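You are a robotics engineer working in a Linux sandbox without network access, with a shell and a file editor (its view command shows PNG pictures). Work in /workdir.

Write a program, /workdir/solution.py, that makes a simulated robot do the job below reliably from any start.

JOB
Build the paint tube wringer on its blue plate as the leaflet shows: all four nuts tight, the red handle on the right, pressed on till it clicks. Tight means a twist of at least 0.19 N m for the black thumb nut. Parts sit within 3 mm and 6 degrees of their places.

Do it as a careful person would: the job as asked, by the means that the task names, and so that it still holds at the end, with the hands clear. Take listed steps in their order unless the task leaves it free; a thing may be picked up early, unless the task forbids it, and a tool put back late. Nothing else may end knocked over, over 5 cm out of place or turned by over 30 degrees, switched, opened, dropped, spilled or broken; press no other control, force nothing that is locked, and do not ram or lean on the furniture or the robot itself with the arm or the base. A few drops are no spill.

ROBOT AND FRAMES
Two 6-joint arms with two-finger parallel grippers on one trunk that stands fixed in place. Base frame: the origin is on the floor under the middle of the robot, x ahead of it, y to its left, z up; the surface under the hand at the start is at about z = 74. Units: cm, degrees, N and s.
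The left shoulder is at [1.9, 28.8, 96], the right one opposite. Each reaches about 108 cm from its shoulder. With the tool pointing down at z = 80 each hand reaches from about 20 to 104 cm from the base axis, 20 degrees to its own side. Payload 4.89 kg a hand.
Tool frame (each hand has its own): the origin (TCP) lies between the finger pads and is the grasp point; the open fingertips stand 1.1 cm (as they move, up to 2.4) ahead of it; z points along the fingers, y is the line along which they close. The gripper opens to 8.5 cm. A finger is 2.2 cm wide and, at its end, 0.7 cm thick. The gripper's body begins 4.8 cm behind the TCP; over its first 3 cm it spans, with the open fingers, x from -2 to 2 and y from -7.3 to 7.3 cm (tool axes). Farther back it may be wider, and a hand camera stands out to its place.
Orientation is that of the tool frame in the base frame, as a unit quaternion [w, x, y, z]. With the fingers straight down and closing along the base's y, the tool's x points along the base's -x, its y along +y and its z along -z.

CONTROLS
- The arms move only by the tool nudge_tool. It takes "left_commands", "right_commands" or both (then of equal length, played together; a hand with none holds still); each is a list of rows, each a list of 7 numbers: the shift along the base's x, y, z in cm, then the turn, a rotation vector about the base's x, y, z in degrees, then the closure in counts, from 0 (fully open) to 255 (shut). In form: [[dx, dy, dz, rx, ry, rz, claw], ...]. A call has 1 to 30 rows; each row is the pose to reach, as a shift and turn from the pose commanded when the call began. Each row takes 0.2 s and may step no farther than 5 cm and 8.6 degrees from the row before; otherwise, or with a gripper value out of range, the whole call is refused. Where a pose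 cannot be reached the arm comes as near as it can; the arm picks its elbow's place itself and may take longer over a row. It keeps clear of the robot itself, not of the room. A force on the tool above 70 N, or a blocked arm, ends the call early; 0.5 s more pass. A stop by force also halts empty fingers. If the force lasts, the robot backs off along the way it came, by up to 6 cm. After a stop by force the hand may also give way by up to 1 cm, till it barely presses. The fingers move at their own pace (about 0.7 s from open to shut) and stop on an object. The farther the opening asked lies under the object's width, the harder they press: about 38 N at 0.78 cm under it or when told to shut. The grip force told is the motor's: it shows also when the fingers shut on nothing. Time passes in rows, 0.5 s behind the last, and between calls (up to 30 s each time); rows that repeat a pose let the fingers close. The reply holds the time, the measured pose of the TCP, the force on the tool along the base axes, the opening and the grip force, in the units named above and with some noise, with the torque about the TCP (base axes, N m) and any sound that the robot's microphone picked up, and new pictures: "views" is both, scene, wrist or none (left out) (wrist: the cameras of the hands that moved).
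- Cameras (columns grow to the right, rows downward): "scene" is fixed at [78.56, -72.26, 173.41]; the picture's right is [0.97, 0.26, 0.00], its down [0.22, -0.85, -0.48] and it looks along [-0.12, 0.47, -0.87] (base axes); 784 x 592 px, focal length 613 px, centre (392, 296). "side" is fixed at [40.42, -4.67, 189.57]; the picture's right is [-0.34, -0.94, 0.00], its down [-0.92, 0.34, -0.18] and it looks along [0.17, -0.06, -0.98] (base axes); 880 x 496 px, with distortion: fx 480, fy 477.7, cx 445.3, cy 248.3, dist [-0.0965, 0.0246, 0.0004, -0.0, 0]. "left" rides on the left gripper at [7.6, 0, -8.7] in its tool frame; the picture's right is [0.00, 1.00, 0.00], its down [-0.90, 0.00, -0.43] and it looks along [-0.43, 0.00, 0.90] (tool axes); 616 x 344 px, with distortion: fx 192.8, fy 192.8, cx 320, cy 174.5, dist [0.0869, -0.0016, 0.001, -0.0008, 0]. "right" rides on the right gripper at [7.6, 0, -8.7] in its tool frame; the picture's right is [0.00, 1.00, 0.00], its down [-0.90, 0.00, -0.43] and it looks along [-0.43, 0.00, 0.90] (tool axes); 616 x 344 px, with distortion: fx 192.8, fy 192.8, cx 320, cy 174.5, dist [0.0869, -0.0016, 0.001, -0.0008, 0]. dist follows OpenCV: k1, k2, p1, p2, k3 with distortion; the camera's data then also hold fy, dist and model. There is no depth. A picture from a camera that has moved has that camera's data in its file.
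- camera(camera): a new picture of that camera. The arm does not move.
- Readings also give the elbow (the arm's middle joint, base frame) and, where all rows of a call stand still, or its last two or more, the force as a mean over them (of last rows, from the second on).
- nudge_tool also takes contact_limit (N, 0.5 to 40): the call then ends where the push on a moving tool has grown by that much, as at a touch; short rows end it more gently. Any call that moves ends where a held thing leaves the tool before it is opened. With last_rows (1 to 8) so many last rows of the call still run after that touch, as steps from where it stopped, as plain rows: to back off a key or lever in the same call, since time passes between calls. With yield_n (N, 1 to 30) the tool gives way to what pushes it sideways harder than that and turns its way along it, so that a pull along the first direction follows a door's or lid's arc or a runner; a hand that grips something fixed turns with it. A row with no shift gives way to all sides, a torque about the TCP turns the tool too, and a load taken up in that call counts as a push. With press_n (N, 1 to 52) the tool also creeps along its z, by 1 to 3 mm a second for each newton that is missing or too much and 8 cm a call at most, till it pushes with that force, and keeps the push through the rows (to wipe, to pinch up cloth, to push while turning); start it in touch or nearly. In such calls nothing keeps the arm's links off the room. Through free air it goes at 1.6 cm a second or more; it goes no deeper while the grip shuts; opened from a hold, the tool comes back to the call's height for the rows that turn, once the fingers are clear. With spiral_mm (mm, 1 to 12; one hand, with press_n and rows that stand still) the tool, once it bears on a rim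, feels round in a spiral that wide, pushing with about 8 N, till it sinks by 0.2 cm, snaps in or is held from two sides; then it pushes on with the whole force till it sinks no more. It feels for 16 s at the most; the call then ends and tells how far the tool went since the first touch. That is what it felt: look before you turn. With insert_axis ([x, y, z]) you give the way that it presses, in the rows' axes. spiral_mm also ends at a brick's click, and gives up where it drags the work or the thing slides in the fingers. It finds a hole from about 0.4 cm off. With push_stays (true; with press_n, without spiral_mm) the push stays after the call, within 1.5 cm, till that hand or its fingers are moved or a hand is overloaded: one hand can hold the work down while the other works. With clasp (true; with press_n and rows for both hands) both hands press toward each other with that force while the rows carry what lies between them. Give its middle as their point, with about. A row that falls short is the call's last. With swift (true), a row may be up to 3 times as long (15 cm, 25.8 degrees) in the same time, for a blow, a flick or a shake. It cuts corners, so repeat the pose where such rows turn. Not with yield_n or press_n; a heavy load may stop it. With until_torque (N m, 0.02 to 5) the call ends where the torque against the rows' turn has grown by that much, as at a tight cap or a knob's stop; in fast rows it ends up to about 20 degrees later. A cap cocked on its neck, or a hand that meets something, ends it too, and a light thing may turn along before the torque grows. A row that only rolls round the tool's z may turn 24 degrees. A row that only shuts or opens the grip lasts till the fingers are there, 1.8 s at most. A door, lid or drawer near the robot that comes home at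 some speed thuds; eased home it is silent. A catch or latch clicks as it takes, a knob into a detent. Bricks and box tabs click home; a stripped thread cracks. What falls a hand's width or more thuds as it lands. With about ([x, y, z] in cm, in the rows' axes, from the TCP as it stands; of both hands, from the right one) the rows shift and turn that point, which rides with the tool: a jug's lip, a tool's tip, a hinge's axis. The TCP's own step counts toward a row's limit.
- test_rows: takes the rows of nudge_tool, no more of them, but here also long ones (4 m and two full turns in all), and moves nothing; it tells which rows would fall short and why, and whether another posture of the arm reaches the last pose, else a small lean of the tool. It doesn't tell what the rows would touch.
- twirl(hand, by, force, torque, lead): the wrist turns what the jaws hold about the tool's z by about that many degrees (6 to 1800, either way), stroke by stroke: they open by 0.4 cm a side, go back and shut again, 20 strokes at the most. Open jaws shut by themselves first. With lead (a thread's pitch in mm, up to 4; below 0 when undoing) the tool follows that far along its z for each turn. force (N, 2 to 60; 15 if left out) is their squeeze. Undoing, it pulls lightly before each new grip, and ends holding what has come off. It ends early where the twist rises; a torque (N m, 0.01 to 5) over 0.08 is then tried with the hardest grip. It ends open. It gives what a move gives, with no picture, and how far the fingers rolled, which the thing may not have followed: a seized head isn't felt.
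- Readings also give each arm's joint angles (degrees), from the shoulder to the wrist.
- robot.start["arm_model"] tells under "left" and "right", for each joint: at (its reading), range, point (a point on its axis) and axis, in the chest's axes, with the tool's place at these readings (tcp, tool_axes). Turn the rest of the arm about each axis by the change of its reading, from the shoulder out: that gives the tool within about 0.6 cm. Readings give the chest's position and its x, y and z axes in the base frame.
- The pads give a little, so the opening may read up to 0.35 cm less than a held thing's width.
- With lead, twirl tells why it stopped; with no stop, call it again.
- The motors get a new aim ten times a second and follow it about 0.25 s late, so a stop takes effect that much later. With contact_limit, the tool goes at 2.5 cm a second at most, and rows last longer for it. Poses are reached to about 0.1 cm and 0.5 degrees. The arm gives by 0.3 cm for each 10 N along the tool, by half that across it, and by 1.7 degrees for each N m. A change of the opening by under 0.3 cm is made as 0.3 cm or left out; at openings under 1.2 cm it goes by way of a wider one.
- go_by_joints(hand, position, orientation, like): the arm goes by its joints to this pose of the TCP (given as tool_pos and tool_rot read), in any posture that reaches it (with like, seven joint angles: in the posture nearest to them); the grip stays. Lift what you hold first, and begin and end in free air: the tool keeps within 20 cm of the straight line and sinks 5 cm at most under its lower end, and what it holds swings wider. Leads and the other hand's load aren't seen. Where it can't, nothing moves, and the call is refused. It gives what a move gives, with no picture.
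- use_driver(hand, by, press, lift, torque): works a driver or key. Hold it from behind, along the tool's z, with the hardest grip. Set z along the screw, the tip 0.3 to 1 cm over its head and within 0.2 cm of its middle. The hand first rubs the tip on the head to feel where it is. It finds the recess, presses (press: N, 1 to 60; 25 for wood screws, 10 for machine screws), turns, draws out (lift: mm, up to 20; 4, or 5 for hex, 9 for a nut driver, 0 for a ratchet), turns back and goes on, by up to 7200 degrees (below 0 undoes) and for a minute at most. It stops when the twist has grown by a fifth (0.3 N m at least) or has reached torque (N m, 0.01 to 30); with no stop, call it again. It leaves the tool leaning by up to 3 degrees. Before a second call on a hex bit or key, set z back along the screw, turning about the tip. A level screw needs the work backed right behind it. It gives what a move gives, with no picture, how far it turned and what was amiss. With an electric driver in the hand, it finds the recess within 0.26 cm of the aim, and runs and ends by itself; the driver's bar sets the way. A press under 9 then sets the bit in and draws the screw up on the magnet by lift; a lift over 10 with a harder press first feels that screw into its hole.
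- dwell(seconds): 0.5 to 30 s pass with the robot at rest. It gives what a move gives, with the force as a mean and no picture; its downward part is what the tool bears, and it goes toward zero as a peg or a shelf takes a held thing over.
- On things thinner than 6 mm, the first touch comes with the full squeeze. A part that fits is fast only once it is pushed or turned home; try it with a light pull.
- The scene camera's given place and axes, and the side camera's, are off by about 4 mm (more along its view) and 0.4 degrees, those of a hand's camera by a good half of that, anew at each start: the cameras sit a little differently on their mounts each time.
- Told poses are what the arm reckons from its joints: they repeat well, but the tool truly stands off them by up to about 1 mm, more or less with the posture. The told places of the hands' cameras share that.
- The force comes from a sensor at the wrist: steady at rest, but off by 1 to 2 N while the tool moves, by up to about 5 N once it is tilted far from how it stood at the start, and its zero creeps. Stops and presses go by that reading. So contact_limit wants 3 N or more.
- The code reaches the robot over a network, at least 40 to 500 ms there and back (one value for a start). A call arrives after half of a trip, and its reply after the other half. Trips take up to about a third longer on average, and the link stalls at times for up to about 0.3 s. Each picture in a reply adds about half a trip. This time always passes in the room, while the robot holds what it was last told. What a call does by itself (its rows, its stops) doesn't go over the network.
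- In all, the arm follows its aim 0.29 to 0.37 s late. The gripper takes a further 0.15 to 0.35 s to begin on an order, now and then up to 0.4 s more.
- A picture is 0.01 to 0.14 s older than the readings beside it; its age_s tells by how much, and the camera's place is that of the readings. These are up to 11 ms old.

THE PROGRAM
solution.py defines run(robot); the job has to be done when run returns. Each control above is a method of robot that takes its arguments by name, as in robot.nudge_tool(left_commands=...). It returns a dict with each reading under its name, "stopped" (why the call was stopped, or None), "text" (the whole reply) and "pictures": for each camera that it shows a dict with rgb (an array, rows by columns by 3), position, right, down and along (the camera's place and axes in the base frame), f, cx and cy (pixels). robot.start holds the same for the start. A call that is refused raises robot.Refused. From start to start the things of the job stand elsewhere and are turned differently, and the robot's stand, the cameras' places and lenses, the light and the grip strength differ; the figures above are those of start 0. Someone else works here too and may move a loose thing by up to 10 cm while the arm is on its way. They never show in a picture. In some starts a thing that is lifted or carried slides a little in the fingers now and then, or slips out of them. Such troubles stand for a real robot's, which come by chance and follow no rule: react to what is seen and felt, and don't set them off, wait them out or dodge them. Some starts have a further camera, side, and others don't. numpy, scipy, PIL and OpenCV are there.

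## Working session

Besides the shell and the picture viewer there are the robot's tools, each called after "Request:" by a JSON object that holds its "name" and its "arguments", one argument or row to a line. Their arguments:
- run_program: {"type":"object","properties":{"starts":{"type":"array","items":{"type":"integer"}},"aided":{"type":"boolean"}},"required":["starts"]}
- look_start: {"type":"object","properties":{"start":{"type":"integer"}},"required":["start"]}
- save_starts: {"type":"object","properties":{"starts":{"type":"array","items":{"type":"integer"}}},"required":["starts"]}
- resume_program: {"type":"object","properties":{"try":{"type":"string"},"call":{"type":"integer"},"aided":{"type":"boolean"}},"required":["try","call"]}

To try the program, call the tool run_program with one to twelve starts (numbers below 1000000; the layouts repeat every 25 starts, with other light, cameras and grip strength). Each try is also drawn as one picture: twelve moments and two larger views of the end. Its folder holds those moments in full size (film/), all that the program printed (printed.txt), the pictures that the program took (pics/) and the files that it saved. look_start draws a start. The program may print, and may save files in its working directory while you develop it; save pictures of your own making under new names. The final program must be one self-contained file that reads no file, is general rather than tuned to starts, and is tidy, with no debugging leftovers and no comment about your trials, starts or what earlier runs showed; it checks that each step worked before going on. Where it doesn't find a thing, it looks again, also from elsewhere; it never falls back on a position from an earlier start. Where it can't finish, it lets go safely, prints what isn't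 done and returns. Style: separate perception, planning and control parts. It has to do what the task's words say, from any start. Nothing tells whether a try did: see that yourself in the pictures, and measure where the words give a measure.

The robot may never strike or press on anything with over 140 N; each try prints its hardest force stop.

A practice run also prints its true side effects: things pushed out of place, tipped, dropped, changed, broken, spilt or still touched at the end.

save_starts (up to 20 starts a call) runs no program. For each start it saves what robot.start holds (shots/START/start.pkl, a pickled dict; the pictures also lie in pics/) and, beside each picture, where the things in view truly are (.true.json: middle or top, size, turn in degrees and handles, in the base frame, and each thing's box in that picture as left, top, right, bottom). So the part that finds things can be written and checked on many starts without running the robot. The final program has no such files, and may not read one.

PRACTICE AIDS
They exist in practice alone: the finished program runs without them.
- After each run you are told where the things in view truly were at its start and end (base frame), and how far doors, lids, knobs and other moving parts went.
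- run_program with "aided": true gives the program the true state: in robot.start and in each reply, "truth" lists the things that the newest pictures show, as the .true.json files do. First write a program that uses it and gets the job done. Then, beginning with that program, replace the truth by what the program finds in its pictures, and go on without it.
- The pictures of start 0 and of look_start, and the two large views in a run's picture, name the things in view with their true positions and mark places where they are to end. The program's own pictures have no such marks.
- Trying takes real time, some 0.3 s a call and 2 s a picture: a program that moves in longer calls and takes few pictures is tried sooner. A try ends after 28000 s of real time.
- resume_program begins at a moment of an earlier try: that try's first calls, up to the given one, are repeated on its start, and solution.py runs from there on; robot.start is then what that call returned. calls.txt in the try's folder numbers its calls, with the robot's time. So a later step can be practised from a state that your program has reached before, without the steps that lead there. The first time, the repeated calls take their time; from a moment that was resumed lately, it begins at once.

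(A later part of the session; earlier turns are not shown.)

```bash
cd /workdir && sed -n 1,340p src/c_perception.py
```

```text
# ======================================================================================
# Perception
# ======================================================================================

class View:
    """A picture with its camera; for a hand's camera also the tool's pose and opening."""

    def __init__(self, picture, camera, tool=None, opening=None):
        self.picture, self.camera, self.tool, self.opening = picture, camera, tool, opening
        self.rgb = picture["rgb"]
        self.focal = np.array([picture["f"], picture.get("fy", picture["f"])])
        self.centre = np.array([picture["cx"], picture["cy"]])
        self.distortion = np.array(picture.get("dist", np.zeros(5)), float)
        self.size = np.array(self.rgb.shape[1::-1])

    @staticmethod
    def told_camera(picture):
        axes = np.column_stack([picture["right"], picture["down"], picture["along"]])
        return pose(picture["position"], Rotation.from_matrix(axes).as_matrix())

    @classmethod
    def from_hand(cls, picture, position, mount, opening):
        tool = pose(position, (cls.told_camera(picture) @ inverse(CAMERA_MOUNT))[:3, :3])
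        return cls(picture, tool @ mount, tool, opening)

    def remounted(self, mount):
        """The same view, given a better estimate of the camera's place on its hand."""
        return View(self.picture, self.tool @ mount, self.tool, self.opening)

    @property
    def eye(self):
        return self.camera[:3, 3]

    def _distort(self, flat):
        k1, k2, p1, p2, k3 = self.distortion
        x, y = flat[..., 0], flat[..., 1]
        r2 = x * x + y * y
        gain = 1 + r2 * (k1 + r2 * (k2 + r2 * k3)) + 2 * p1 * y + 2 * p2 * x
        return np.stack([x * gain + p2 * r2, y * gain + p1 * r2], -1)

    def pixels(self, local):
        """Where points given in the camera's frame show."""
        flat = local[..., :2] / np.maximum(local[..., 2:], 0.01)
        return self._distort(np.clip(flat, -2, 2)) * self.focal + self.centre

    def project(self, points):
        return self.pixels(apply(inverse(self.camera), points))

    def rays(self, pixels):
        flat = wanted = (np.asarray(pixels, float) - self.centre) / self.focal
        for _ in range(25):
            flat = flat + 0.7 * (wanted - self._distort(flat))
        return unit(np.insert(flat, 2, 1.0, axis=-1)) @ self.camera[:3, :3].T

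    def at_height(self, pixels, height):
        rays = self.rays(pixels)
        return self.eye + rays * (height - self.eye[2]) / np.minimum(rays[..., 2:], -1e-3)

    def outline(self, pieces, margin=None):
        """A mask of the pixels that convex pieces cover, and the window that it stands for.

        The window is the whole picture or, with a margin, the pieces' surroundings.
        """
        pixels = self.project(np.vstack(pieces))
        low, high = np.zeros(2, int), self.size
        if margin is not None:
            low = np.clip(pixels.min(0).astype(int) - margin, 0, self.size - 1)
            high = np.clip(pixels.max(0).astype(int) + margin + 2, low + 1, self.size)
        mask = np.zeros((high - low)[::-1], np.uint8)
        pixels = np.round((pixels - low) * 16).astype(np.int32)
        for piece in np.split(pixels, np.cumsum([len(piece) for piece in pieces[:-1]], dtype=int)):
            cv2.fillConvexPoly(mask, cv2.convexHull(piece), 1, shift=4)
        return mask, np.s_[low[1]:high[1], low[0]:high[0]]

    def scale(self, point):
        """Pixels per cm at a point."""
        return self.focal[0] / max((point - self.eye) @ self.camera[:3, 2], 1.0)

    @cached_property
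    def smooth(self):
        return cv2.GaussianBlur(self.rgb.astype(np.float32), (0, 0), 0.6)

    @cached_property
    def hidden(self):
        """A mask of the pixels that the fingers cover."""
        if self.tool is None:
            return np.zeros(self.size[::-1], np.uint8)
        mask, _ = self.outline(finger_solid(round(self.opening, 1)).placed(self.tool))
        mask[-22:] = 1
        return cv2.dilate(mask, np.ones((5, 5), np.uint8))

    @cached_property
    def colours(self):
        """For each colour, how well each pixel has it (0 to 1), judged against the green table."""
        log = np.log(self.smooth + 6)
        red, blue, light = log[..., 0] - log[..., 1], log[..., 2] - log[..., 1], log.mean(-1)
        free = self.hidden == 0
        table = free & (light > 4.2) & (abs(red + 0.12) < 0.17) & (abs(blue + 0.12) < 0.17)
        if table.sum() > 100:
            table &= red + blue < np.percentile((red + blue)[table], 5) + 0.06
            red, blue, light = (layer - np.median(layer[table]) for layer in (red, blue, light))
        plain = rise(red, 0.27, 0.2) * rise(red, -0.12, -0.05) * rise(abs(blue - 0.04), 0.22, 0.15)
        neutral = plain * rise(red + blue, 0.06, 0.12)
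        maps = {
            "table": rise(np.hypot(red, blue), 0.07, 0.04) * rise(light, -0.9, -0.7),
            "grey": neutral * rise(light, -0.62, -0.45),
            "black": np.maximum(neutral * rise(light, -0.4, -0.55), plain * rise(light, -0.7, -0.9)),
            "yellow": rise(blue, -0.33, -0.48) * rise(red, 0.1, 0.18),
            "red": rise(red, 0.55, 0.75) * rise(blue, -0.45, -0.3),
            "wood": rise(red, 0.14, 0.22) * rise(blue, -0.06, -0.13),
            "blue": rise(blue - red, 0.12, 0.25),
        }
        return {name: (layer * free).astype(np.float32) for name, layer in maps.items()}

    def behind(self, things, height):
        """The view with those parts of the things hidden too that rise above a height."""
        pieces = [np.maximum(piece, (-np.inf, -np.inf, height))
                  for thing in things for piece in thing.pieces if piece[:, 2].max() > height]
        if not pieces:
            return self
        view = copy.copy(self)
        view.hidden = self.hidden | cv2.dilate(self.outline(pieces)[0], np.ones((3, 3)))
        view.colours = {name: layer * (view.hidden == 0) for name, layer in self.colours.items()}
        return view

    def shows(self, pixels, margin=4):
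        """Which of these places lie in the picture and are not hidden."""
        inside = ((pixels >= margin) & (pixels < self.size - margin)).all(-1)
        return inside & (sample(self.hidden, pixels, cv2.INTER_NEAREST) == 0)

    def nearest_edges(self, pixels, normals, reach):
        """For each pixel, the offset to the best edge along its normal, and its strength."""
        steps = np.arange(-reach - 1, reach + 1.01, 0.5)
        lines = pixels[:, None] + steps[:, None] * normals[:, None]
        along = normals[:, None, ::-1] * (1, -1)
        profile = sum(sample(self.smooth, lines + k * along, cv2.INTER_CUBIC) for k in (-1, 0, 1))
        slope = np.linalg.norm(profile[:, 2:] - profile[:, :-2], axis=-1) / 3
        before, here, after, steps = slope[:, :-2], slope[:, 1:-1], slope[:, 2:], steps[2:-2]
        peaks = (here >= before) & (here > after)
        merit = peaks * np.sqrt(here) * np.exp(-0.5 * (steps / (0.8 * reach)) ** 2)
        best = np.arange(len(pixels)), merit.argmax(1)
        bend = np.minimum(before[best] - 2 * here[best] + after[best], -1e-6)
        offsets = steps[best[1]] + np.clip(0.25 * (before[best] - after[best]) / bend, -0.5, 0.5)
        return offsets, here[best] * peaks[best]


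def rise(values, start, end):
    return np.clip((values - start) / (end - start), 0, 1)


def sample(image, pixels, interpolation=cv2.INTER_LINEAR):
    """The image's values at an array of pixels."""
    shape = pixels.shape[:-1] + image.shape[2:]
    if pixels.size == 0:
        return np.zeros(shape, image.dtype)
    grid = pixels.reshape(len(pixels), -1, 2).astype(np.float32)
    return cv2.remap(image, grid, None, interpolation).reshape(shape)


# ---- Fitting solids to the edges in pictures ----

FAINT_EDGE, CLEAR_EDGE = 5, 25


def seen_edges(view, solid, local):
    """The solid's edge points that the view shows, with their pixels and normals there.

    local is the solid's pose in the camera's frame.
    """
    points, tangents = solid.visible_edges(inverse(local)[:3, 3])
    pixels = view.pixels(apply(local, points))
    along = unit(view.pixels(apply(local, points + 0.01 * tangents)) - pixels)
    shown = view.shows(pixels)
    return points[shown], pixels[shown], along[shown, ::-1] * (1, -1)


def align(sightings, spread, reaches=(4, 2.5, 1.5, 1.5)):
    """The parameters that bring solids onto the edges in their pictures.

    sightings(parameters) lists the arguments of seen_edges for each solid and view; spread
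    tells how far from zero each parameter is expected to be.
    """
    spread = np.asarray(spread, float)
    value = np.zeros(len(spread))
    for reach in reaches:
        trials = [sightings(value + 1e-3 * step) for step in np.eye(len(spread))]
        rows = []
        for index, (view, solid, local) in enumerate(sightings(value)):
            points, pixels, normals = seen_edges(view, solid, local)
            if len(points):
                offsets, strength = view.nearest_edges(pixels, normals, reach)
                slopes = [((view.pixels(apply(trial[index][2], points)) - pixels) * normals).sum(1)
                          for trial in trials]
                weights = np.minimum(strength / CLEAR_EDGE, 1) * (strength > FAINT_EDGE)
                rows.append(np.c_[np.transpose(slopes) / 1e-3, offsets, weights])
        if not rows:
            break
        rows = np.vstack(rows)
        slopes, offsets, weights = rows[:, :-2], rows[:, -2], rows[:, -1]
        step = np.zeros(len(spread))
        for scale in np.geomspace(reach, 0.2 * reach, 8):
            trust = weights ** 2 / (1 + ((offsets - slopes @ step) / scale) ** 2)
            step = np.linalg.solve(slopes.T * trust @ slopes + np.diag(spread ** -2),
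                                   slopes.T * trust @ offsets - value / spread ** 2)
        value = value + step
    return value


def fit(views, solid, place, spread, axes=np.eye(3), **options):
    """The solid's pose, refined; spread is given along and about the columns of axes."""
    def moved(step):
        return nudged(place, np.r_[axes @ step[:3], axes @ step[3:]])

    def sightings(step):
        return [(view, solid, inverse(view.camera) @ moved(step)) for view in views]

    return moved(align(sightings, np.maximum(spread, 1e-5), **options))


def edge_hits(views, solid, place):
    """For each visible point of the solid's edges, how well it lies on an edge of the picture."""
    hits = [np.zeros(0)]
    for view in views:
        points, pixels, normals = seen_edges(view, solid, inverse(view.camera) @ place)
        if len(points):
            offsets, strength = view.nearest_edges(pixels, normals, 2)
            hits.append(np.exp(-0.5 * (offsets / 0.7) ** 2) * np.clip(strength / 12, 0, 1) ** 2)
    return np.concatenate(hits)


def pads_alone(views):
    """A view of the open fingers, with the changing table behind them averaged away."""
    rgb = np.mean([view.rgb for view in views], axis=0).astype(np.uint8)
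    return View({**views[0].picture, "rgb": rgb}, np.eye(4)), pad_solid(views[0].opening)


def rough_mount(views):
    """The camera's place on its hand, from the finger pads alone."""
    view, pads = pads_alone(views)
    offsets = itertools.product((-0.3, 0, 0.3), (-0.3, 0, 0.3), (-1.2, -0.6, 0, 0.6, 1.2))
    places = [fit([view], pads, inverse(CAMERA_MOUNT @ pose(offset)), [0.3, 0.3, 0.5, 0, 0, 0])
              for offset in offsets]
    return inverse(max(places, key=lambda place: edge_hits([view], pads, place).mean()))


def calibrate(views, mount, plate, doubt):
    """The camera's place on its hand and the plate's pose, refined on the plate and the pads.

    doubt tells how far off the plate may be along x, y and z and in its turn.
    """
    def unpack(values):
        return (mount @ pose(values[:3], turn(values[3:6])),
                nudged(plate, np.r_[values[6:9], 0, 0, values[9]]))

    def sightings(values):
        camera, place = unpack(values)
        return [(*pads, inverse(camera))] + [
            (view, PLATE_MARKS, inverse(view.tool @ camera) @ place) for view in views]

    pads = pads_alone(views)
    return unpack(align(sightings, [0.2] * 3 + [0.4] * 3 + list(doubt), (4, 3, 2, 1.5, 1.5)))


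# ---- Finding things by colour and outline ----

def patches(kind, place):
    """The colours by which a thing is known, each with the convex pieces that show it."""
    pieces = kind.solid.placed(place)
    if kind is CHEEK:  # its sides mirror the table
        return [("grey", [np.c_[p[:, :2], np.full(len(p), p[:, 2].max())] for p in pieces])]
    if kind is GOLD:
        ends = [cylinder(0.42, 1, *span, sides=8) for span in ((-8.4, -4.1), (4.1, 6.7))]
        return [("yellow", pieces[:1]), ("grey", [apply(place, end) for end in ends])]
    if kind in (PLATE, BOARD):
        return [(kind.colour, pieces[:1])]
    return [(kind.colour, pieces)]


def colour_match(view, kind, place, slide=0):
    """How well the view has the thing's colour within its outline and not around it (up to 1).

    The outline may slide by some cm; the thing's pose for the best match is given too.
    None stands for a thing that the view doesn't show.
    """
    scale = view.scale(place[:3, 3])
    ring, slide = int(np.clip(0.5 * scale, 2, 6)), int(slide * scale)
    total = area = shown = 0
    for colour, pieces in patches(kind, place):
        inside, window = view.outline(pieces, ring + slide)
        if min(inside.shape) < 3:
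            return None, place
        kernel = 2 * inside.astype(np.float32) - cv2.dilate(inside, np.ones((2 * ring + 1,) * 2))
        layer = cv2.copyMakeBorder(view.colours[colour][window], *[slide] * 4, cv2.BORDER_CONSTANT)
        total = total + cv2.matchTemplate(layer, kernel, cv2.TM_CCORR)
        area += inside.sum()
        shown += (inside > view.hidden[window]).sum()
    framed = abs(view.project(apply(place, kind.solid.corners)) / view.size - 0.5).max(1) < 0.5
    if shown < 0.5 * area or area < 12 or framed.mean() < 0.85:
        return None, place
    if slide:
        row, column = np.unravel_index(total.argmax(), total.shape)
        middle = np.vstack(patches(kind, place)[0][1]).mean(0)
        moved = view.at_height(view.project(middle) + (column - slide, row - slide), middle[2])
        place = shifted(place, moved - middle)
    return total.max() / shown, place


def blobs(view, kind, place):
    """Where the kind's colour shows in blobs that could be a thing lying as at place."""
    pieces = patches(kind, place)[0][1]
    middle = np.vstack(pieces).mean(0)
    size = cv2.contourArea(cv2.convexHull(np.vstack(pieces)[:, :2].astype(np.float32)))
    mask = (view.colours[kind.colour] > 0.5).astype(np.uint8)
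    _, _, stats, centres = cv2.connectedComponentsWithStats(mask)
    keep = np.flatnonzero(stats[1:, cv2.CC_STAT_AREA] >= 10) + 1
    points = view.at_height(centres[keep], middle[2])
    for point, area in zip(points, stats[keep, cv2.CC_STAT_AREA]):
        if in_work_area(point) and 0.15 < area / view.scale(point) ** 2 / size < 6:
            yield point


def in_work_area(point):
    return 35 < point[0] < 120 and -85 < point[1] < 55


def guesses(view, kind, rests, level, wanted):
    """Rough poses of things of a kind in one view, at places that `wanted` accepts."""
    half_turn = any(np.allclose(symmetry, HALF_TURNS[2]) for symmetry in kind.symmetries)
    step = np.clip(40 / kind.solid.radius, 6, 15)
    found = []
    for rest in rests:
        lying = pose((0, 0, level + kind.height(rest)), rest)
        yaws = np.arange(0, 180 if half_turn and abs(rest[2, 2]) > 0.9 else 360, step)
        if kind is NUT and abs(rest[2, 2]) > 0.9:
            yaws = [0]
        for point in filter(wanted, blobs(view, kind, lying)):
            slide = 3.0 if kind is CHEEK else 0.4 + 0.25 * kind.solid.radius
            tries = [colour_match(view, kind, pose((*point[:2], 0), turn(yaw * Z)) @ lying, slide)
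```

```bash
cd /workdir && sed -n 341,645p src/c_perception.py
```

```text
                     for yaw in yaws]
            scores = np.array([score or 0 for score, _ in tries])
            peaks = (scores >= np.roll(scores, 1)) & (scores >= np.roll(scores, -1))
            for index in sorted(np.flatnonzero(peaks), key=lambda i: -scores[i])[:4]:
                if scores[index] > max(0.3, scores.max() - 0.12):
                    found.append(Thing(kind, tries[index][1], scores[index]))
    return found


def colour_score(views, kind, place):
    return np.mean([colour_match(view, kind, place)[0] or 0 for view in views])


def best_views(views, thing, count=3):
    shown = [view for view in views if colour_match(view, thing.kind, thing.place)[0] is not None]
    return sorted(shown, key=lambda view: thing.apart(view.eye))[:count]


def edge_solid(kind):
    return PLATE_MARKS if kind is PLATE else kind.solid


def rated(views, kind, place):
    """The thing, scored by how well the views bear it out in colour and edges."""
    views = best_views(views, Thing(kind, place), len(views))
    if not views:
        return Thing(kind, place, 0.0, 0.0)
    colour = max(colour_score(views, kind, place), 0)
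    hits = edge_hits(views, edge_solid(kind), place)
    return Thing(kind, place, np.sqrt(colour * hits.sum() / max(len(hits), 40)),
                 np.sqrt(colour) * (hits - 0.35).sum())


def climb(views, kind, place, steps):
    """The pose, moved by such steps and parts of them to where the views have its colour best."""
    best = colour_score(views, kind, place)
    for share in (1, 1, 0.5, 0.25):
        for step in share * np.diag(steps)[np.flatnonzero(steps)]:
            for trial in (nudged(place, step), nudged(place, -step)):
                if (score := colour_score(views, kind, trial)) > best:
                    best, place = score, trial
                    break
    return place


def alike(a, b, distance, angle):
    """Whether two things lie so nearly the same way."""
    if a.kind is not b.kind or a.apart(b.position) > distance:
        return False
    axis = a.kind.round_about
    return any(angle > (turn_between(twin, b.place) if axis is None else
                        angle_between(twin[:3, :3] @ axis, b.place[:3, :3] @ axis))
               for twin in a.kind.alike(a.place))


def overlap(a, b):
    """Whether two things cover much of each other, seen from above."""
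    hulls = [cv2.convexHull(apply(thing.place, thing.kind.solid.corners)[:, :2].astype(np.float32))
             for thing in (a, b)]
    return cv2.intersectConvexConvex(*hulls)[0] > 0.35 * min(map(cv2.contourArea, hulls))


def spot(views, kinds, table, wanted=in_work_area, tumbled=False):
    """Things of these kinds that the views show, the surest first."""
    rough = [(guess, view) for kind in kinds for view in views
             for guess in guesses(view, kind, kind.rests if tumbled else kind.rests[:1],
                                  table + (0.3 if tumbled else kind.stored_at), wanted)]
    tried, found = [], []
    for guess, view in sorted(rough, key=lambda pair: pair[0].apart(pair[1].eye)):
        if any(alike(guess, other, 0.7, 20) for other in tried + found):
            continue
        tried.append(guess)
        kind, near = guess.kind, best_views(views, guess) or [view]
        place = guess.place
        loose = 0.4 if tumbled or kind is NUT else 0
        if loose:
            place = at_best_height(near, guess, view.eye, (-0.6, 4.5 if tumbled else 0.9))
        if colour_score(near, kind, place) > 0.2:
            place = climb(near, kind, place, [0.3, 0.3, loose, 0, 0, 15 / kind.solid.radius])
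            place = fit(near, edge_solid(kind), place, [0.5, 0.5, loose + 0.05, 0, 0, 8],
                        reaches=(3, 2, 1.5))
            found.append(rated(near, kind, place))
    surest = []
    for thing in sorted(found, key=lambda thing: -thing.score - 0.02 * thing.kind.solid.radius):
        if thing.score > 0.25 and not any(overlap(thing, other) for other in surest):
            surest.append(thing)
    return sorted(surest, key=lambda thing: -thing.score)


def at_best_height(views, thing, eye, span):
    """The thing's pose, moved along the line of sight from the eye to where all views agree."""
    sight = (thing.position - eye) / (thing.position - eye)[2]
    places = [shifted(thing.place, lift * sight) for lift in sorted(np.arange(*span, 0.3), key=abs)]
    return max(places, key=lambda place: colour_score(views, thing.kind, place))


# ---- Looking closely at one thing ----

def refined(views, kind, place):
    """The thing at the nearest pose that fits the views; level, unless it clearly leans."""
    def fitted(start, lean):
        start = climb(views, kind, start, [0.25, 0.25, 0.25, lean, lean, swivel])
        place = fit(views, kind.solid, start, [0.3, 0.3, 0.3, lean, lean, swivel])
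        return rated(views, kind, place)

    swivel = min(20 / kind.solid.radius, 8)
    level = kind.levelled(place, within=3)
    leaning = fitted(place, swivel)
    if level is None:
        level = kind.levelled(leaning.place, within=1.5 * swivel)
    if level is None:
        return leaning
    level = fitted(level, 0)
    return leaning if leaning.evidence > 1.1 * level.evidence else level


def attitudes(kind):
    """Rotations spread over all the ways that a thing of the kind can lie."""
    height = np.linspace(0.99, -0.99, 100)
    around = np.arange(100) * np.pi * (3 - np.sqrt(5))
    directions = np.c_[np.cos(around), np.sin(around), height / np.sqrt(1 - height ** 2)]
    if kind.round_about is not None:
        return [swing(kind.round_about, direction) for direction in directions]
    return [turn(yaw * Z) @ swing(direction, Z) for direction in directions[::2]
            for yaw in range(0, 360, 20)]


def likeliest(views, kind, places, count):
    """Of many rough poses, the few unlike ones that the views' colours favour."""
    chosen = []
    for place in sorted(places, key=lambda place: -colour_score(views, kind, place)):
        if not any(alike(Thing(kind, place), Thing(kind, other), 1, 25) for other in chosen):
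            chosen.append(place)
        if len(chosen) == count:
            break
    return chosen


def locate(views, guess):
    """The exact pose of a thing that two close views show about where it is guessed.

    It is tried as guessed, lying in each of its ways, and leaning in any way.
    """
    kind = guess.kind
    best = refined(views, kind, guess.place)
    for _ in range(2):
        middle = best.position
        tries = [place for rest in kind.rests for place in likeliest(
            views, kind, [pose(middle, turn(yaw * Z) @ rest) for yaw in range(0, 360, 15)], 3)]
        tries += likeliest(views, kind, [pose(middle, way) for way in attitudes(kind)], 8)
        best = max([best] + [refined(views, kind, place) for place in tries],
                   key=lambda thing: thing.evidence)
        if not 0.3 < best.score < 0.68:
            break
    return best


def seen_again(views, thing):
    """The thing as newer views show it, if it has stayed about where it was."""
    place = fit(views, thing.kind.solid, thing.place, [0.15, 0.15, 0.01, 0, 0, 1.5],
                reaches=(3, 2, 1.5))
    hits = edge_hits(views, thing.kind.solid, place)
    return Thing(thing.kind, place, hits.sum() / max(len(hits), 40))


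def in_fingers(view, kind, held):
    """The pose in the tool's frame of a part that is held about so."""
    place = fit([view], kind.solid, view.tool @ held, [0.3, 0.03, 0.3, 0.3, 4, 0.3],
                view.tool[:3, :3], reaches=(4, 3, 2, 1.5))
    return inverse(view.tool) @ place


# ---- What is known of the table ----

class Floor:
    """A map of the table top: where it is bare, and how high unknown things may stand on it.

    Large things, such as the leaflet and the wall, are taken to rise steeply from their foot.
    """

    CELL, CORNER, SHAPE = 0.5, np.array([35, -85]), np.array([180, 290])
    BARE, WOOD, FOREIGN, COVERED, UNSEEN = range(5)

    def __init__(self, level):
        self.level = level
        corners = np.moveaxis(np.indices(self.SHAPE), 0, -1) * self.CELL + self.CORNER
        self.points = np.insert(corners, 2, level, axis=-1)
        self.cells = np.full(self.SHAPE, self.UNSEEN, np.uint8)
        self.large, self.heights = np.zeros(self.SHAPE, bool), np.zeros(self.SHAPE)

    def update(self, views, things):
        seen = np.min([self._cells_in(view, things) for view in views], axis=0)
        kept = (seen == self.UNSEEN) | (seen == self.COVERED) & (self.large | (self.cells == self.BARE))
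        self.cells = np.where(kept, self.cells, seen)
        foreign = self.cells == self.FOREIGN
        dense = cv2.blur(foreign + 0.5 * (self.cells == self.WOOD), (41, 13)) > 0.8
        large = ~opened(~foreign, (7, 21)) & (cv2.dilate(np.uint8(dense), np.ones((13, 41))) > 0)
        self.large = large & (np.cumsum(self.cells == self.BARE, axis=0) > 40)
        widened = cv2.dilate(np.uint8(self.large), np.ones((5, 5)))
        self.heights = np.max([0.8 * opened(self.cells == self.WOOD, (3, 3)),
                               3.5 * opened(foreign, (3, 3)),
                               2.1 * self.CELL * np.cumsum(widened, axis=0)], axis=0)

    def _cells_in(self, view, things):
        known, _ = view.outline([piece for thing in things for piece in thing.pieces])
        known = cv2.dilate(known, np.ones((7, 7))) > 0
        picture = np.select([view.colours["table"] > 0.5, known, view.colours["wood"] > 0.5],
                            [self.BARE, self.COVERED, self.WOOD], self.FOREIGN).astype(np.uint8)
        pixels = view.project(self.points)
        shown = view.shows(pixels) & (unit(self.points - view.eye)[..., 2] < -0.4)
        return np.where(shown, sample(picture, pixels, cv2.INTER_NEAREST), self.UNSEEN)

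    def at(self, layer, points):
        index = np.clip(np.round((points[..., :2] - self.CORNER) / self.CELL), 0, self.SHAPE - 1)
        return layer[tuple(np.moveaxis(index.astype(int), -1, 0))]


def opened(mask, size):
    """The mask without its specks."""
    return cv2.morphologyEx(mask.astype(np.uint8), cv2.MORPH_OPEN, np.ones(size)) > 0


class Bench:
    """All that is known to stand on the table."""

    def __init__(self, plate):
        self.plate, self.level = plate, plate.position[2]
        self.fixed, self.loose, self.mistaken = [plate], [], []
        self.floor = Floor(self.level)

    @property
    def things(self):
        return self.fixed + self.loose

    @property
    def headroom(self):
        """A height that clears every loose part, wherever it may have been put meanwhile."""
        tops = [piece[:, 2].max() for thing in self.loose for piece in thing.pieces]
        return max(tops + [self.level + 4]) + 1.2

    def missing(self, kind):
        return kind.count - sum(thing.kind is kind for thing in self.things)

    def take_stock(self, views):
        """Enter the board, the parts and the rollers' cradle."""
        self.floor.update(views, self.fixed)
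        self.fixed += [board for board in spot(views, [BOARD], self.level) if board.score > 0.5][:1]
        self.admit(spot(views, PARTS, self.level))
        rollers = [thing for thing in self.loose if thing.kind in (SILVER, GOLD)]
        if len(rollers) == 2 and abs(rollers[0].apart(rollers[1].position) - 5.7) < 0.7:
            middle = (rollers[0].position + rollers[1].position) / 2
            self.fixed.append(Thing(CRADLE, pose((*middle[:2], self.level), rollers[0].place[:3, :3])))
        self.floor.update(views, self.things)

    def search(self, views, kind):
        """Enter parts of a kind that are missing, however they lie."""
        self.admit(spot(views, [kind], self.level, tumbled=True))
        self.floor.update(views, self.things)

    def admit(self, sighted):
        """Enter the likeliest of the sighted parts, as far as such parts are missing."""
        for thing in sorted(sighted, key=self.promise, reverse=True):
            known = any(other.kind.solid.distance(apply(inverse(other.place), thing.position)) < 0.1
                        or alike(thing, other, 1.2, 180) for other in self.things + self.mistaken)
            if self.missing(thing.kind) > 0 and self.promise(thing) > 0.25 and not known:
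                self.loose.append(thing)

    def promise(self, thing):
        """A sighting's score, less for one far off or on the leaflet."""
        around = thing.position[:2] + circle(2.5, sides=8)
        odd = thing.apart(self.plate.position) > 50 or self.floor.at(self.floor.large, around).any()
        return thing.score - 0.3 * odd

    def others(self, thing):
        return [other for other in self.things if other is not thing]

    def unmasked(self, views, thing):
        """The views without what hides the thing in them."""
        return [view.behind(self.others(thing), thing.position[2] + 0.3) for view in views]

    def clearance(self, shapes, without=None, far=2.0):
        """How near the shapes come to the table or to anything on it (`far` at most)."""
        least = far
        for solid, place in shapes:
            points = apply(place, solid.probes)
            ground = self.level + self.floor.at(self.floor.heights, points)
            least = min(least, (points[:, 2] - ground).min() + 0.15)
            low, high = points.min(0) - far, points.max(0) + far
            for thing in self.others(without):
                other = thing.kind.solid
                if np.linalg.norm(np.clip(thing.position, low, high) - thing.position) < other.radius:
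                    local = inverse(thing.place) @ place
                    least = min(least, other.gap(apply(local, solid.probes), far),
                                solid.gap(apply(inverse(local), other.probes), far))
        return least

    def free_spots(self, room):
        """Points of bare table with so much room around them."""
        free = (self.floor.heights == 0) & (self.floor.cells < Floor.COVERED)
        free = (~opened(~free, (2, 2))).astype(np.uint8)
        for thing in self.things:
            cells = (np.vstack(thing.pieces)[:, :2] - Floor.CORNER) / Floor.CELL
            cv2.fillConvexPoly(free, cv2.convexHull(cells[:, ::-1].astype(np.int32)), 0)
        roomy = cv2.distanceTransform(free, cv2.DIST_L2, 5) * Floor.CELL > room
        return self.floor.points[::4, ::4][roomy[::4, ::4]]
```

```bash
cd /workdir && cat src/d_planning.py; cat dev/log.py dev/replay.py dev/build.py
```

```text
# ======================================================================================
# Planning
# ======================================================================================

STANDOFF = 4.0
STEEPEST = 62


class Trouble(Exception):
    """A step did not go as planned."""


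def hand_pose(position, yaw=0.0, pointing=-Z):
    """A tool pose: turned by yaw about the vertical, then swung to point as asked."""
    return pose(position, swing(-Z, pointing) @ turn(yaw * Z) @ DOWN)


def backed(tool, distance=STANDOFF):
    return tool @ pose(-distance * Z)


def lean(tool):
    return angle_between(tool[:3, 2], -Z)


PARKED = {"left": hand_pose((45, 48, TABLE + 38)), "right": hand_pose((50, -55, TABLE + 34))}
SURVEY = {"left": [(58, 20, 0), (72, 20, 0), (82, 20, 25)],
          "right": [(58, -46, 0), (58, -13, 0), (72, -13, 0), (82, -13, 25), (82, -46, 25),
                    (72, -46, 0)]}


def survey_poses(side, yaw):
    """Poses from which a hand's camera sees its side of the table."""
    return [hand_pose((x, y, TABLE + 23), yaw, turn(-slant * Y) @ -Z)
            for x, y, slant in SURVEY[side]]


def plate_poses(plate):
    """Poses from which the right hand's camera sees the plate and its studs from all sides."""
    return [hand_pose(plate.position + offset, yaw) for offset, yaw in (
        ((0, 0, 15), -100), ((3, -4, 13), 0), ((3, 4, 13), 0), ((0, 0, 15), 100))]


class Reach:
    """Which tool poses an arm can take, and how its wrist gets from one to another."""

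    def __init__(self, start, side):
        model = start["arm_model"][side]
        points = np.array(model["point"]) + start["chest position"]
        across, wrist_axis = np.array(model["axis"])[[1, 6]]
        tcp = np.array(model["tcp"]) + start["chest position"]
        wrist = points[6] + wrist_axis * ((points[5] - points[6]) @ wrist_axis)
        self.pivot = points[0]
        self.offset = (wrist - self.pivot) @ across
        self.hand, self.forehand = np.linalg.norm(wrist - [tcp, points[5]], axis=1)
        self.stretch = sum(np.linalg.norm(np.cross(b - a, across))
                           for a, b in ((points[1], points[3]), (points[3], points[4])))

    def _wrist(self, tool):
        """The wrist's place from the pivot, the normal of the arm's plane, and the way back."""
        wrist = tool[:3, 3] - self.hand * tool[:3, 2] - self.pivot
        span = max(np.hypot(*wrist[:2]), abs(self.offset))
        across = turn((heading(wrist) - np.degrees(np.arcsin(self.offset / span))) * Z) @ Y
        return wrist, across, unit(np.cross(across, tool[:3, 2]))

    def wrist_frame(self, tool):
        """The pose of WRIST_JOINTS."""
        wrist, across, back = self._wrist(tool)
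        inward = -np.sign(self.offset) * across
        return pose(wrist + self.pivot, np.column_stack([inward, back, np.cross(inward, back)]))

    def posture(self, tool):
        """How far the elbow is from straight (cm), and the turn of the last joint."""
        wrist, across, back = self._wrist(tool)
        spare = self.stretch - np.linalg.norm(np.cross(wrist + self.forehand * back, across))
        return spare, heading(back @ tool[:3, :2])

    def allows(self, *tools, slack=1.0):
        return all(slack < spare < self.stretch - 25 and abs(twist) < 172 - 5 * slack
                   for spare, twist in map(self.posture, tools))

    def drawn_in(self, tool):
        """The pose, moved toward the arm's pivot as far as is needed to reach it."""
        inward = unit((self.pivot - tool[:3, 3]) * (1, 1, 0))
        for _ in range(20):
            if self.posture(tool)[0] < 1.0:
                tool = shifted(tool, inward)
        return tool

    def yaw(self, tool):
        """The yaw of hand_pose, counted the way that the last joint can turn."""
        upright = swing(tool[:3, 2], -Z) @ tool[:3, :3] @ DOWN
        guess = heading(tool[:3, 3] - self.pivot) + self.posture(tool)[1]
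        return guess + wrapped(heading(upright[:, 0]) - guess)

    def line(self, start, end, shift_step, turn_step):
        """Poses from start to end, no farther apart than the steps."""
        yaws = np.array([self.yaw(start), self.yaw(end)])
        angle = abs(yaws[1] - yaws[0]) + 1.1 * angle_between(start[:3, 2], end[:3, 2])
        length = np.linalg.norm(end[:3, 3] - start[:3, 3])
        count = int(np.ceil(max(length / shift_step, angle / turn_step, 1)))
        poses = []
        for share in np.arange(1, count + 1) / count:
            between = (1 - share) * start + share * end
            poses.append(hand_pose(between[:3, 3], yaws @ (1 - share, share), between[:3, 2]))
        return poses


@dataclass(eq=False)
class Grasp:
    """A way to hold a part. `held` is the part's pose in the tool's frame."""

    kind: Kind
    held: np.ndarray
    width: float
    fit_for_seat: bool
    spare: float  # how much farther the fingers may reach over the part
    gap: float = 0.7  # how much wider than the part they come

    @property
    def opening(self):
        return round(min(self.width + self.gap, WIDEST), 1)

    def tool(self, place):
        return place @ inverse(self.held)

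    def firmer(self, tool):
        """Deeper and wider forms of the grasp with their tool poses, down to the grasp itself."""
        for deeper, gap in itertools.product(np.linspace(self.spare, 0, 1 + round(self.spare / 0.15)),
                                             (1.2, self.gap)):
            yield (replace(self, held=shifted(self.held, -deeper * Z), gap=gap),
                   backed(tool, -deeper))

    def can_lay(self, rest):
        """Whether the hand keeps off the table when it lays the part down in this way."""
        tool = self.tool(pose(self.kind.height(rest) * Z, rest))
        return lean(tool) < STEEPEST and all(apply(tool, solid.corners)[:, 2].min() > 0.1
                                             for solid in (finger_solid(round(self.width, 1)), WRIST))

    def closed_on(self, held):
        """The grasp that results when the fingers square up a part that lies so between them."""
        x, _, z = held[:3, 3] - self.held[:3, 3]
        pitch = turn_vector(held[:3, :3] @ self.held[:3, :3].T)[1]
        return replace(self, held=nudged(self.held, np.array([x, 0, z, 0, pitch, 0])))


def grasps(thing):
    """The ways to pinch a thing with the very fingertips, each with its cost and tool pose."""
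    kind, found = thing.kind, []
    for twin, site in itertools.product(kind.alike(unrolled(thing)), kind.sites):
        for roll, pitch in itertools.product(site.rolls, range(0, 360, 5)):
            frame = twin if site.axis is None else twin @ pose(rotation=turn(roll * site.axis))
            pointing = turn(pitch * site.across) @ (X if site.across is Z else -Z)
            slant = angle_between(frame[:3, :3] @ pointing, -Z)
            if slant > STEEPEST:
                continue
            straight = site is kind.sites[0] and pitch == 0
            deepest, least = (kind.depth, kind.depth - 0.3) if straight else (0.75, kind.shallowest)
            cost = angle_between(pointing, -Z) + 0.7 * slant + 8 * kind.sites.index(site)
            for closing in (site.across, -site.across):
                grip = pose(site.point + (least - tip_ahead(site.width)) * pointing,
                            np.column_stack([np.cross(closing, pointing), closing, pointing]))
                found.append((cost, Grasp(kind, inverse(grip), site.width, straight, deepest - least),
                              frame @ grip))
    return found


def unrolled(thing):
    """The thing's pose; a round one is rolled so that its line of closing is level."""
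    kind, rotation = thing.kind, thing.place[:3, :3]
    if kind.round_about is None:
        return thing.place
    level = np.cross(Z + 0.001 * X, rotation @ kind.round_about)
    across = rotation @ kind.sites[0].across
    roll = np.degrees(np.arctan2(np.cross(across, level) @ rotation @ kind.round_about,
                                 across @ level))
    return thing.place @ pose(rotation=turn(roll * kind.round_about))


class Planner:
    """Plans the moves of one arm among the things on the bench."""

    def __init__(self, bench, reach):
        self.bench, self.reach = bench, reach

    def shapes(self, tool, opening, grasp=None):
        shapes = [(finger_solid(round(opening, 1)), tool), (WRIST, tool),
                  (WRIST_JOINTS, self.reach.wrist_frame(tool))]
        return shapes + ([(grasp.kind.solid, tool @ grasp.held)] if grasp else [])

    def clearance(self, tool, opening, grasp=None, without=None):
        return self.bench.clearance(self.shapes(tool, opening, grasp), without)

    def lowest(self, tool, opening, grasp=None):
        return min(apply(place, solid.corners)[:, 2].min()
                   for solid, place in self.shapes(tool, opening, grasp))

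    def route(self, start, goal, opening, grasp=None):
        """Poses that lead clear of everything to the goal: up, across and down."""
        ends = (start, goal)
        height = max(start[2, 3], goal[2, 3])
        if np.linalg.norm(start[:2, 3] - goal[:2, 3]) > 8:
            hang = max(end[2, 3] - self.lowest(end, opening, grasp) for end in ends)
            height = max(height, self.bench.headroom + hang)
        margins = [min(0.8, self.clearance(end, opening, grasp) - 0.15) for end in ends]
        for front, lift in itertools.product((np.inf, self.bench.plate.position[0]), (0, 2, 4, 7, 11)):
            up, over = (self.reach.drawn_in(pose((min(end[0, 3], front), end[1, 3], height + lift),
                                                 end[:3, :3])) for end in ends)
            legs = [(start, up, margins[0]), (up, over, 1.0), (over, goal, margins[1])]
            if all(self.reach.allows(tool, slack=0.2)
                   and self.clearance(tool, opening, grasp) > margin
                   for a, b, margin in legs for tool in self.reach.line(a, b, 2.0, 12)):
                return up, over, goal
        raise Trouble("there is no clear way for the arm")

    def viewpoints(self, thing, now):
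        """Two poses from which the hand's camera sees the thing closely, from different sides."""
        outward = heading(thing.position - self.reach.pivot)
        for slant, distance in itertools.product((0, 15, 30, 45), (8, 10.5, 13, 16)):
            pointing = turn(outward * Z) @ turn(-slant * Y) @ -Z
            tools = {yaw: hand_pose(thing.position - distance * pointing, outward + yaw, pointing)
                     for yaw in range(-150, 151, 30)}
            costs = {yaw: 400 * self._hidden_share(thing, tool) for yaw, tool in tools.items()
                     if self.reach.allows(tool) and self.clearance(tool, WIDEST) > 1.5
                     and self.lowest(tool, WIDEST) > self.bench.headroom - 0.5}
            pairs = [(a, b) for a in costs for b in costs if 90 <= abs(a - b) <= 150]
            if pairs:
                a, b = min(pairs, key=lambda pair: costs[pair[0]] + costs[pair[1]]
                           + abs(abs(pair[0] - pair[1]) - 120) + 0.3 * abs(pair[1])
                           + 0.2 * abs(self.reach.yaw(now) - outward - pair[0]))
                return tools[a], tools[b]
        raise Trouble(f"the camera cannot get near the {thing.kind.name}")

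    def overlooks(self, point):
        """Poses from which the hand's camera sees the table around a point, from three sides."""
        outward, tools = heading(point - self.reach.pivot), []
        for yaw in (-110, 0, 110):
            for back in range(0, 30, 4):
                above = np.r_[point[:2], self.bench.level + 15] - back * (turn(outward * Z) @ X)
                tool = hand_pose(above, outward + yaw)
                if self.reach.allows(tool) and self.clearance(tool, WIDEST) > 1.5:
                    tools.append(tool)
                    break
        return tools

    def _hidden_share(self, thing, tool):
        eye = apply(tool, CAMERA_MOUNT[:3, 3])
        points = apply(thing.place, 0.8 * thing.kind.solid.probes[::3])
        hidden = np.zeros(len(points), bool)
        for other in self.bench.others(thing):
            if other.apart(thing.position) < other.kind.solid.radius + 12:
                local = inverse(other.place)
                hidden |= other.kind.solid.hides(apply(local, points), apply(local, eye))
        return hidden.mean()

    def can_take(self, thing, grasp, tool, margin):
        return (self.reach.allows(tool, shifted(tool, 2 * Z), backed(tool))
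                and self.clearance(tool, grasp.width, without=thing) > margin
                and all(self.clearance(backed(tool, back), grasp.opening) > margin
                        for back in (0, 2, STANDOFF)))

    def ways_to_take(self, thing, suits, margins=(0.34, 0.22)):
        """The grasps that suit and are clear of other things, with their tool poses, best first."""
        options = [(cost + 0.02 * abs(self.reach.posture(tool)[1]), grasp, tool)
                   for cost, grasp, tool in grasps(thing) if suits(grasp)]
        options.sort(key=lambda option: option[0])
        for margin, (_, least, tool) in itertools.product(margins, options):
            if self.can_take(thing, least, tool, margin):
                yield next(way for way in least.firmer(tool)
                           if suits(way[0]) and self.can_take(thing, *way, margin - 1e-6))

    def grasp_for_seat(self, thing):
        """A grasp by which the thing can go straight into its seat, and the tool's pose."""
        return next(self.ways_to_take(thing, lambda grasp: grasp.fit_for_seat), None)

    def grasp_to_shift(self, thing):
        """A grasp by which the thing can be set down handier, as nearly upright as can be."""
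        kind = thing.kind
        for rest in kind.rests:
            if kind.tilt(rest) < kind.tilt(thing.place) + 45:
                ways = self.ways_to_take(thing, lambda grasp: grasp.can_lay(rest))
                for grasp, tool in itertools.islice(ways, 6):
                    if self.set_down_pose(grasp, tool, [rest]) is not None:
                        return replace(grasp, fit_for_seat=False), tool
        return None

    def can_right(self, thing):
        """Whether the thing stands upright or can be brought nearer to that in one go."""
        kind, tilt = thing.kind, thing.kind.tilt(thing.place)
        better = [rest for rest in kind.rests if kind.tilt(rest) < tilt - 30]
        return not better or any(self.ways_to_take(
            thing, lambda grasp: any(map(grasp.can_lay, better)), margins=[0.4]))

    def handy_spots(self, kind, now):
        """Some bare spots of the table, near to the plate and to the hand."""
        plate = self.bench.plate.position
        spots = self.bench.free_spots(kind.solid.radius + 4.5)
        spots = spots[(spots[:, 0] < plate[0] + 2) & (np.linalg.norm(spots - plate, axis=1) < 35)]
        ways = np.linalg.norm(spots - now[:3, 3], axis=1) + 2 * np.linalg.norm(spots - plate, axis=1)
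        apart = []
        for point in spots[np.argsort(ways)]:
            if len(apart) < 8 and all(np.linalg.norm(point - other) > 5 for other in apart):
                apart.append(point)
        return apart

    def set_down_pose(self, grasp, now, rests):
        """A tool pose that lays the held part on bare table, so that work on it can go on."""
        kind = grasp.kind
        for rest, point in itertools.product(filter(grasp.can_lay, rests), self.handy_spots(kind, now)):
            if kind is NUT and kind.tilt(rest) > 100:
                continue
            tools = [grasp.tool(pose(point + kind.height(rest) * Z, turn(yaw * Z) @ rest))
                     for yaw in range(0, 360, 30)]
            for tool in sorted(tools, key=lambda tool: abs(self.reach.yaw(tool) - self.reach.yaw(now))):
                if (self.reach.allows(tool, shifted(tool, 3 * Z), backed(tool), slack=3)
                        and self.clearance(tool, grasp.width) > 0.15
                        and self.clearance(shifted(tool, 3 * Z), WIDEST, grasp) > 1
                        and self.can_right(Thing(kind, tool @ grasp.held))):
                    return tool
        return None

    def seat_pose(self, grasp, seat, now):
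        """The tool's pose when the held part is in its seat."""
        tools = [grasp.tool(twin) for twin in grasp.kind.alike(seat)]
        tools = [tool for tool in tools if lean(tool) < 25 and self.reach.allows(tool)]
        if not tools:
            raise Trouble(f"the seat of the {grasp.kind.name} is out of reach")
        return min(tools, key=lambda tool: abs(self.reach.posture(tool)[1])
                   + 0.2 * abs(self.reach.yaw(tool) - self.reach.yaw(now)))
# ---- development logging (not part of the program) ----
import gzip, pickle, sys, time, traceback
np.set_printoptions(precision=2, suppress=True, linewidth=200)
_T = open('trace.txt', 'w'); _V = []; _S = dict(n=0, t=0, truth=None)
def _p6(T): return np.r_[T[:3, 3], turn_vector(T[:3, :3])].round(2)
def _note(*a): print(*a, file=_T, flush=True)
def _stack():
    f, out = sys._getframe(2), []
    while f and f.f_code.co_name not in ('run', '_run'):
        if not f.f_code.co_name.startswith(('_', '<')) and f.f_code.co_name not in ('play', 'read', 'build', 'install'): out.append(f.f_code.co_name)
        f = f.f_back
    return '>'.join(out[::-1])
_read = Arm.read
def _r(self, reply):
    _read(self, reply)
    if reply is not self.robot.start:
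        _S['n'] += 1; _S['t'] = reply['time']
        if reply.get('truth'): _S['truth'] = reply['truth']
        extra = [l[:110] for l in reply['text'].split('\n') if l and not l.startswith(('left_', 'right_', 'time', 'chest', 'truth', 'right joints', 'left joints'))]
        _note('#%d %.0fs %s %s' % (_S['n'], reply['time'], self.side[0], _stack()), self.tool[:3, 3].round(2), 'yaw%.0f ln%.0f' % (self.reach.yaw(self.tool), lean(self.tool)), 'F', self.force, 'w', self.opening, extra or '')
    return reply
Arm.read = _r
_look = Arm.look
def _l(self):
    v = _look(self); pic = dict(v.picture); pic['rgb'] = cv2.imencode('.png', pic['rgb'])[1]
    _V.append(dict(n=_S['n'], tag=_stack(), side=self.side, pic=pic, pos=self.position.copy(), opening=self.opening, mount=self.mount,
                   held=None if self.grasp is None else (self.grasp.kind.name, self.grasp.held), truth=_S['truth'],
                   bench=_B[0].bench and [[(t.kind.name, t.place.copy(), t.score) for t in l] for l in (_B[0].bench.fixed, _B[0].bench.loose)] + [(_B[0].bench.floor.cells, _B[0].bench.floor.large, _B[0].bench.floor.heights.astype(np.float16))]))
    return v
Arm.look = _l
_B = []
_init = Hands.__init__
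def _i(self, robot): _init(self, robot); _B.append(self)
Hands.__init__ = _i
_NAMES = {CHEEK: 'wringer cheek', BRONZE: 'bronze', SPACER: 'black spacer', WHITE: 'white', SILVER: 'silver', GOLD: 'gold', BAR: 'red bridge', NUT: 'black thumb', HANDLE: 'red wind'}
def _true(kind, p):
    c = [t for t in _S['truth'] or [] if t['name'].startswith(_NAMES.get(kind, '?'))]
    if not c: return ''
    t = min(c, key=lambda t: np.linalg.norm(t['centre'] - p))
    return 'TRUE-%s tilt %s' % (np.array(t['centre']) - p, t['tilt'])
def _show(x):
    if isinstance(x, Thing): return '%s %s tilt%.0f sc%.2f ev%.0f %s' % (x.kind.name, _p6(x.place), x.kind.tilt(x.place), x.score, x.evidence, _true(x.kind, x.position))
    if isinstance(x, Grasp): return 'Grasp(%s w%.1f o%.1f seat%d)' % (_p6(x.held), x.width, x.opening, x.fit_for_seat)
    if isinstance(x, np.ndarray) and x.shape == (4, 4): return str(_p6(x))
    if isinstance(x, (list, tuple)): return '[' + ', '.join(map(_show, x)) + ']'
    if isinstance(x, View): return 'view'
    return repr(x)[:80]
def _wrap(owner, name, after=None):
    f = owner[name] if isinstance(owner, dict) else getattr(owner, name)
    def _w(*a, **k):
        t = time.process_time(); r = f(*a, **k)
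        _note('   =', name, after(r, *a) if after else _show(r), 'cpu%.1f' % (time.process_time() - t)); return r
    owner.__setitem__(name, _w) if isinstance(owner, dict) else setattr(owner, name, _w)
for _n in ('locate', 'seen_again', 'calibrate'): _wrap(globals(), _n)
_wrap(globals(), 'in_fingers', lambda r, v, k, h: '%s d%s r%s hits%.2f %s' % (k.name, r[:3, 3] - h[:3, 3], turn_vector(r[:3, :3] @ h[:3, :3].T), edge_hits([v], k.solid, v.tool @ r).mean(), _true(k, (v.tool @ r)[:3, 3])))
for _n in ('grasp_for_seat', 'grasp_to_shift', 'set_down_pose', 'seat_pose'): _wrap(Planner, _n)
_wrap(Builder, 'confirm')
_wrap(Builder, 'lower_into', lambda r, b, s: 'load-seat %s' % (b.arm.load.position - s.position))
_wrap(Scout, 'touch_plate')
for _n in ('take_stock', 'search'): _wrap(Bench, _n, lambda r, b, *a: ''.join('\n      ' + _show(t) for t in (b.things if len(a) == 1 else [t for t in b.loose if t.kind is a[1]])))
_ti = Trouble.__init__
def _t(self, *a): _ti(self, *a); _note('   ! TROUBLE', *a)
Trouble.__init__ = _t
_run = run
def run(robot):
    try: _run(robot)
    except Exception: _note(traceback.format_exc()); raise
    finally: pickle.dump(_V, gzip.open('views.pkl', 'wb', 1)); print('calls', _S['n'], 'time', _S['t'], 'cpu %.0f' % time.process_time())
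import sys; sys.path.insert(0,'/workdir/dev')
from tools import *
import gzip
K={k.name:k for k in PARTS+[BOARD,PLATE,CRADLE]}
START=pickle.load(open('/workdir/shots/0/start.pkl','rb'))
def load(run):
    f=glob.glob(f'/workdir/runs/{run}*/views.pkl')[0] if '/' not in run else run
    out=[]
    for d in pickle.load(gzip.open(f) if open(f,'rb').read(2)==b'\x1f\x8b' else open(f,'rb')):
        pic=dict(d['pic']); pic['rgb']=cv2.imdecode(pic['rgb'],1)
        v=View.from_hand(pic,d['pos'],d['mount'],d['opening']); v.__dict__.update({k:d[k] for k in d if k not in('pic','opening')}); out.append(v)
    final={v.side:v.mount for v in out}
    for v in out: v.camera=v.tool@final[v.side]
    return out
def bench_at(vs,n):
    v=[v for v in vs if v.n<=n][-1]
    a,b=[[Thing(K[k],p,sc) for k,p,sc in l] for l in v.bench[:2]]
    B=Bench(a[0]); B.fixed,B.loose=a,b
    if len(v.bench)>2:
        B.floor.cells,B.floor.large,h=v.bench[2]; B.floor.heights=h.astype(float)
    else:
        first=[u for u in vs if u.bench][0]
        B.floor.update([u for u in vs if 'survey' in u.tag and not u.bench],[Thing(K[k],p) for l in first.bench[:2] for k,p,_ in l])
        B.floor.update([u for u in vs if u.n<=n][-2:],B.things)
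    return B
def planners(B): return {k:Planner(B,Reach(START,k)) for k in ('right','left')}
def floor_im(B,k=3):
    F=B.floor; pal=np.array([(120,200,120),(60,120,190),(0,0,255),(200,200,200),(60,60,60)],np.uint8)
    a=pal[F.cells]; b=cv2.applyColorMap(np.clip(F.heights*20,0,255).astype(np.uint8),cv2.COLORMAP_JET)
    ims=[cv2.resize(x,None,fx=k,fy=k,interpolation=cv2.INTER_NEAREST) for x in (a,b)]
    for im in ims:
        for t in B.things:
            c=((np.vstack(t.pieces)[:,:2]-F.CORNER)/F.CELL+.5)*k
            cv2.polylines(im,[cv2.convexHull(c[:,::-1].astype(np.int32))],True,(255,255,255) if im is ims[1] else (0,0,0))
    return [x[::-1,::-1].copy() for x in ims]
"""build.py [extra files...]  -> solution.py from src/*.py (+ extras); also /tmp/sol.py without extras"""
import glob,sys
core=''.join(open(f).read() for f in sorted(glob.glob('/workdir/src/[a-z]_*.py')))
open('/workdir/dev/sol.py','w').write(core)
if len(sys.argv)>1 and sys.argv[1]=='lib': sys.exit()
open('/workdir/solution.py','w').write(core+''.join('\n\n'+open(f).read() for f in sys.argv[1:]))
```

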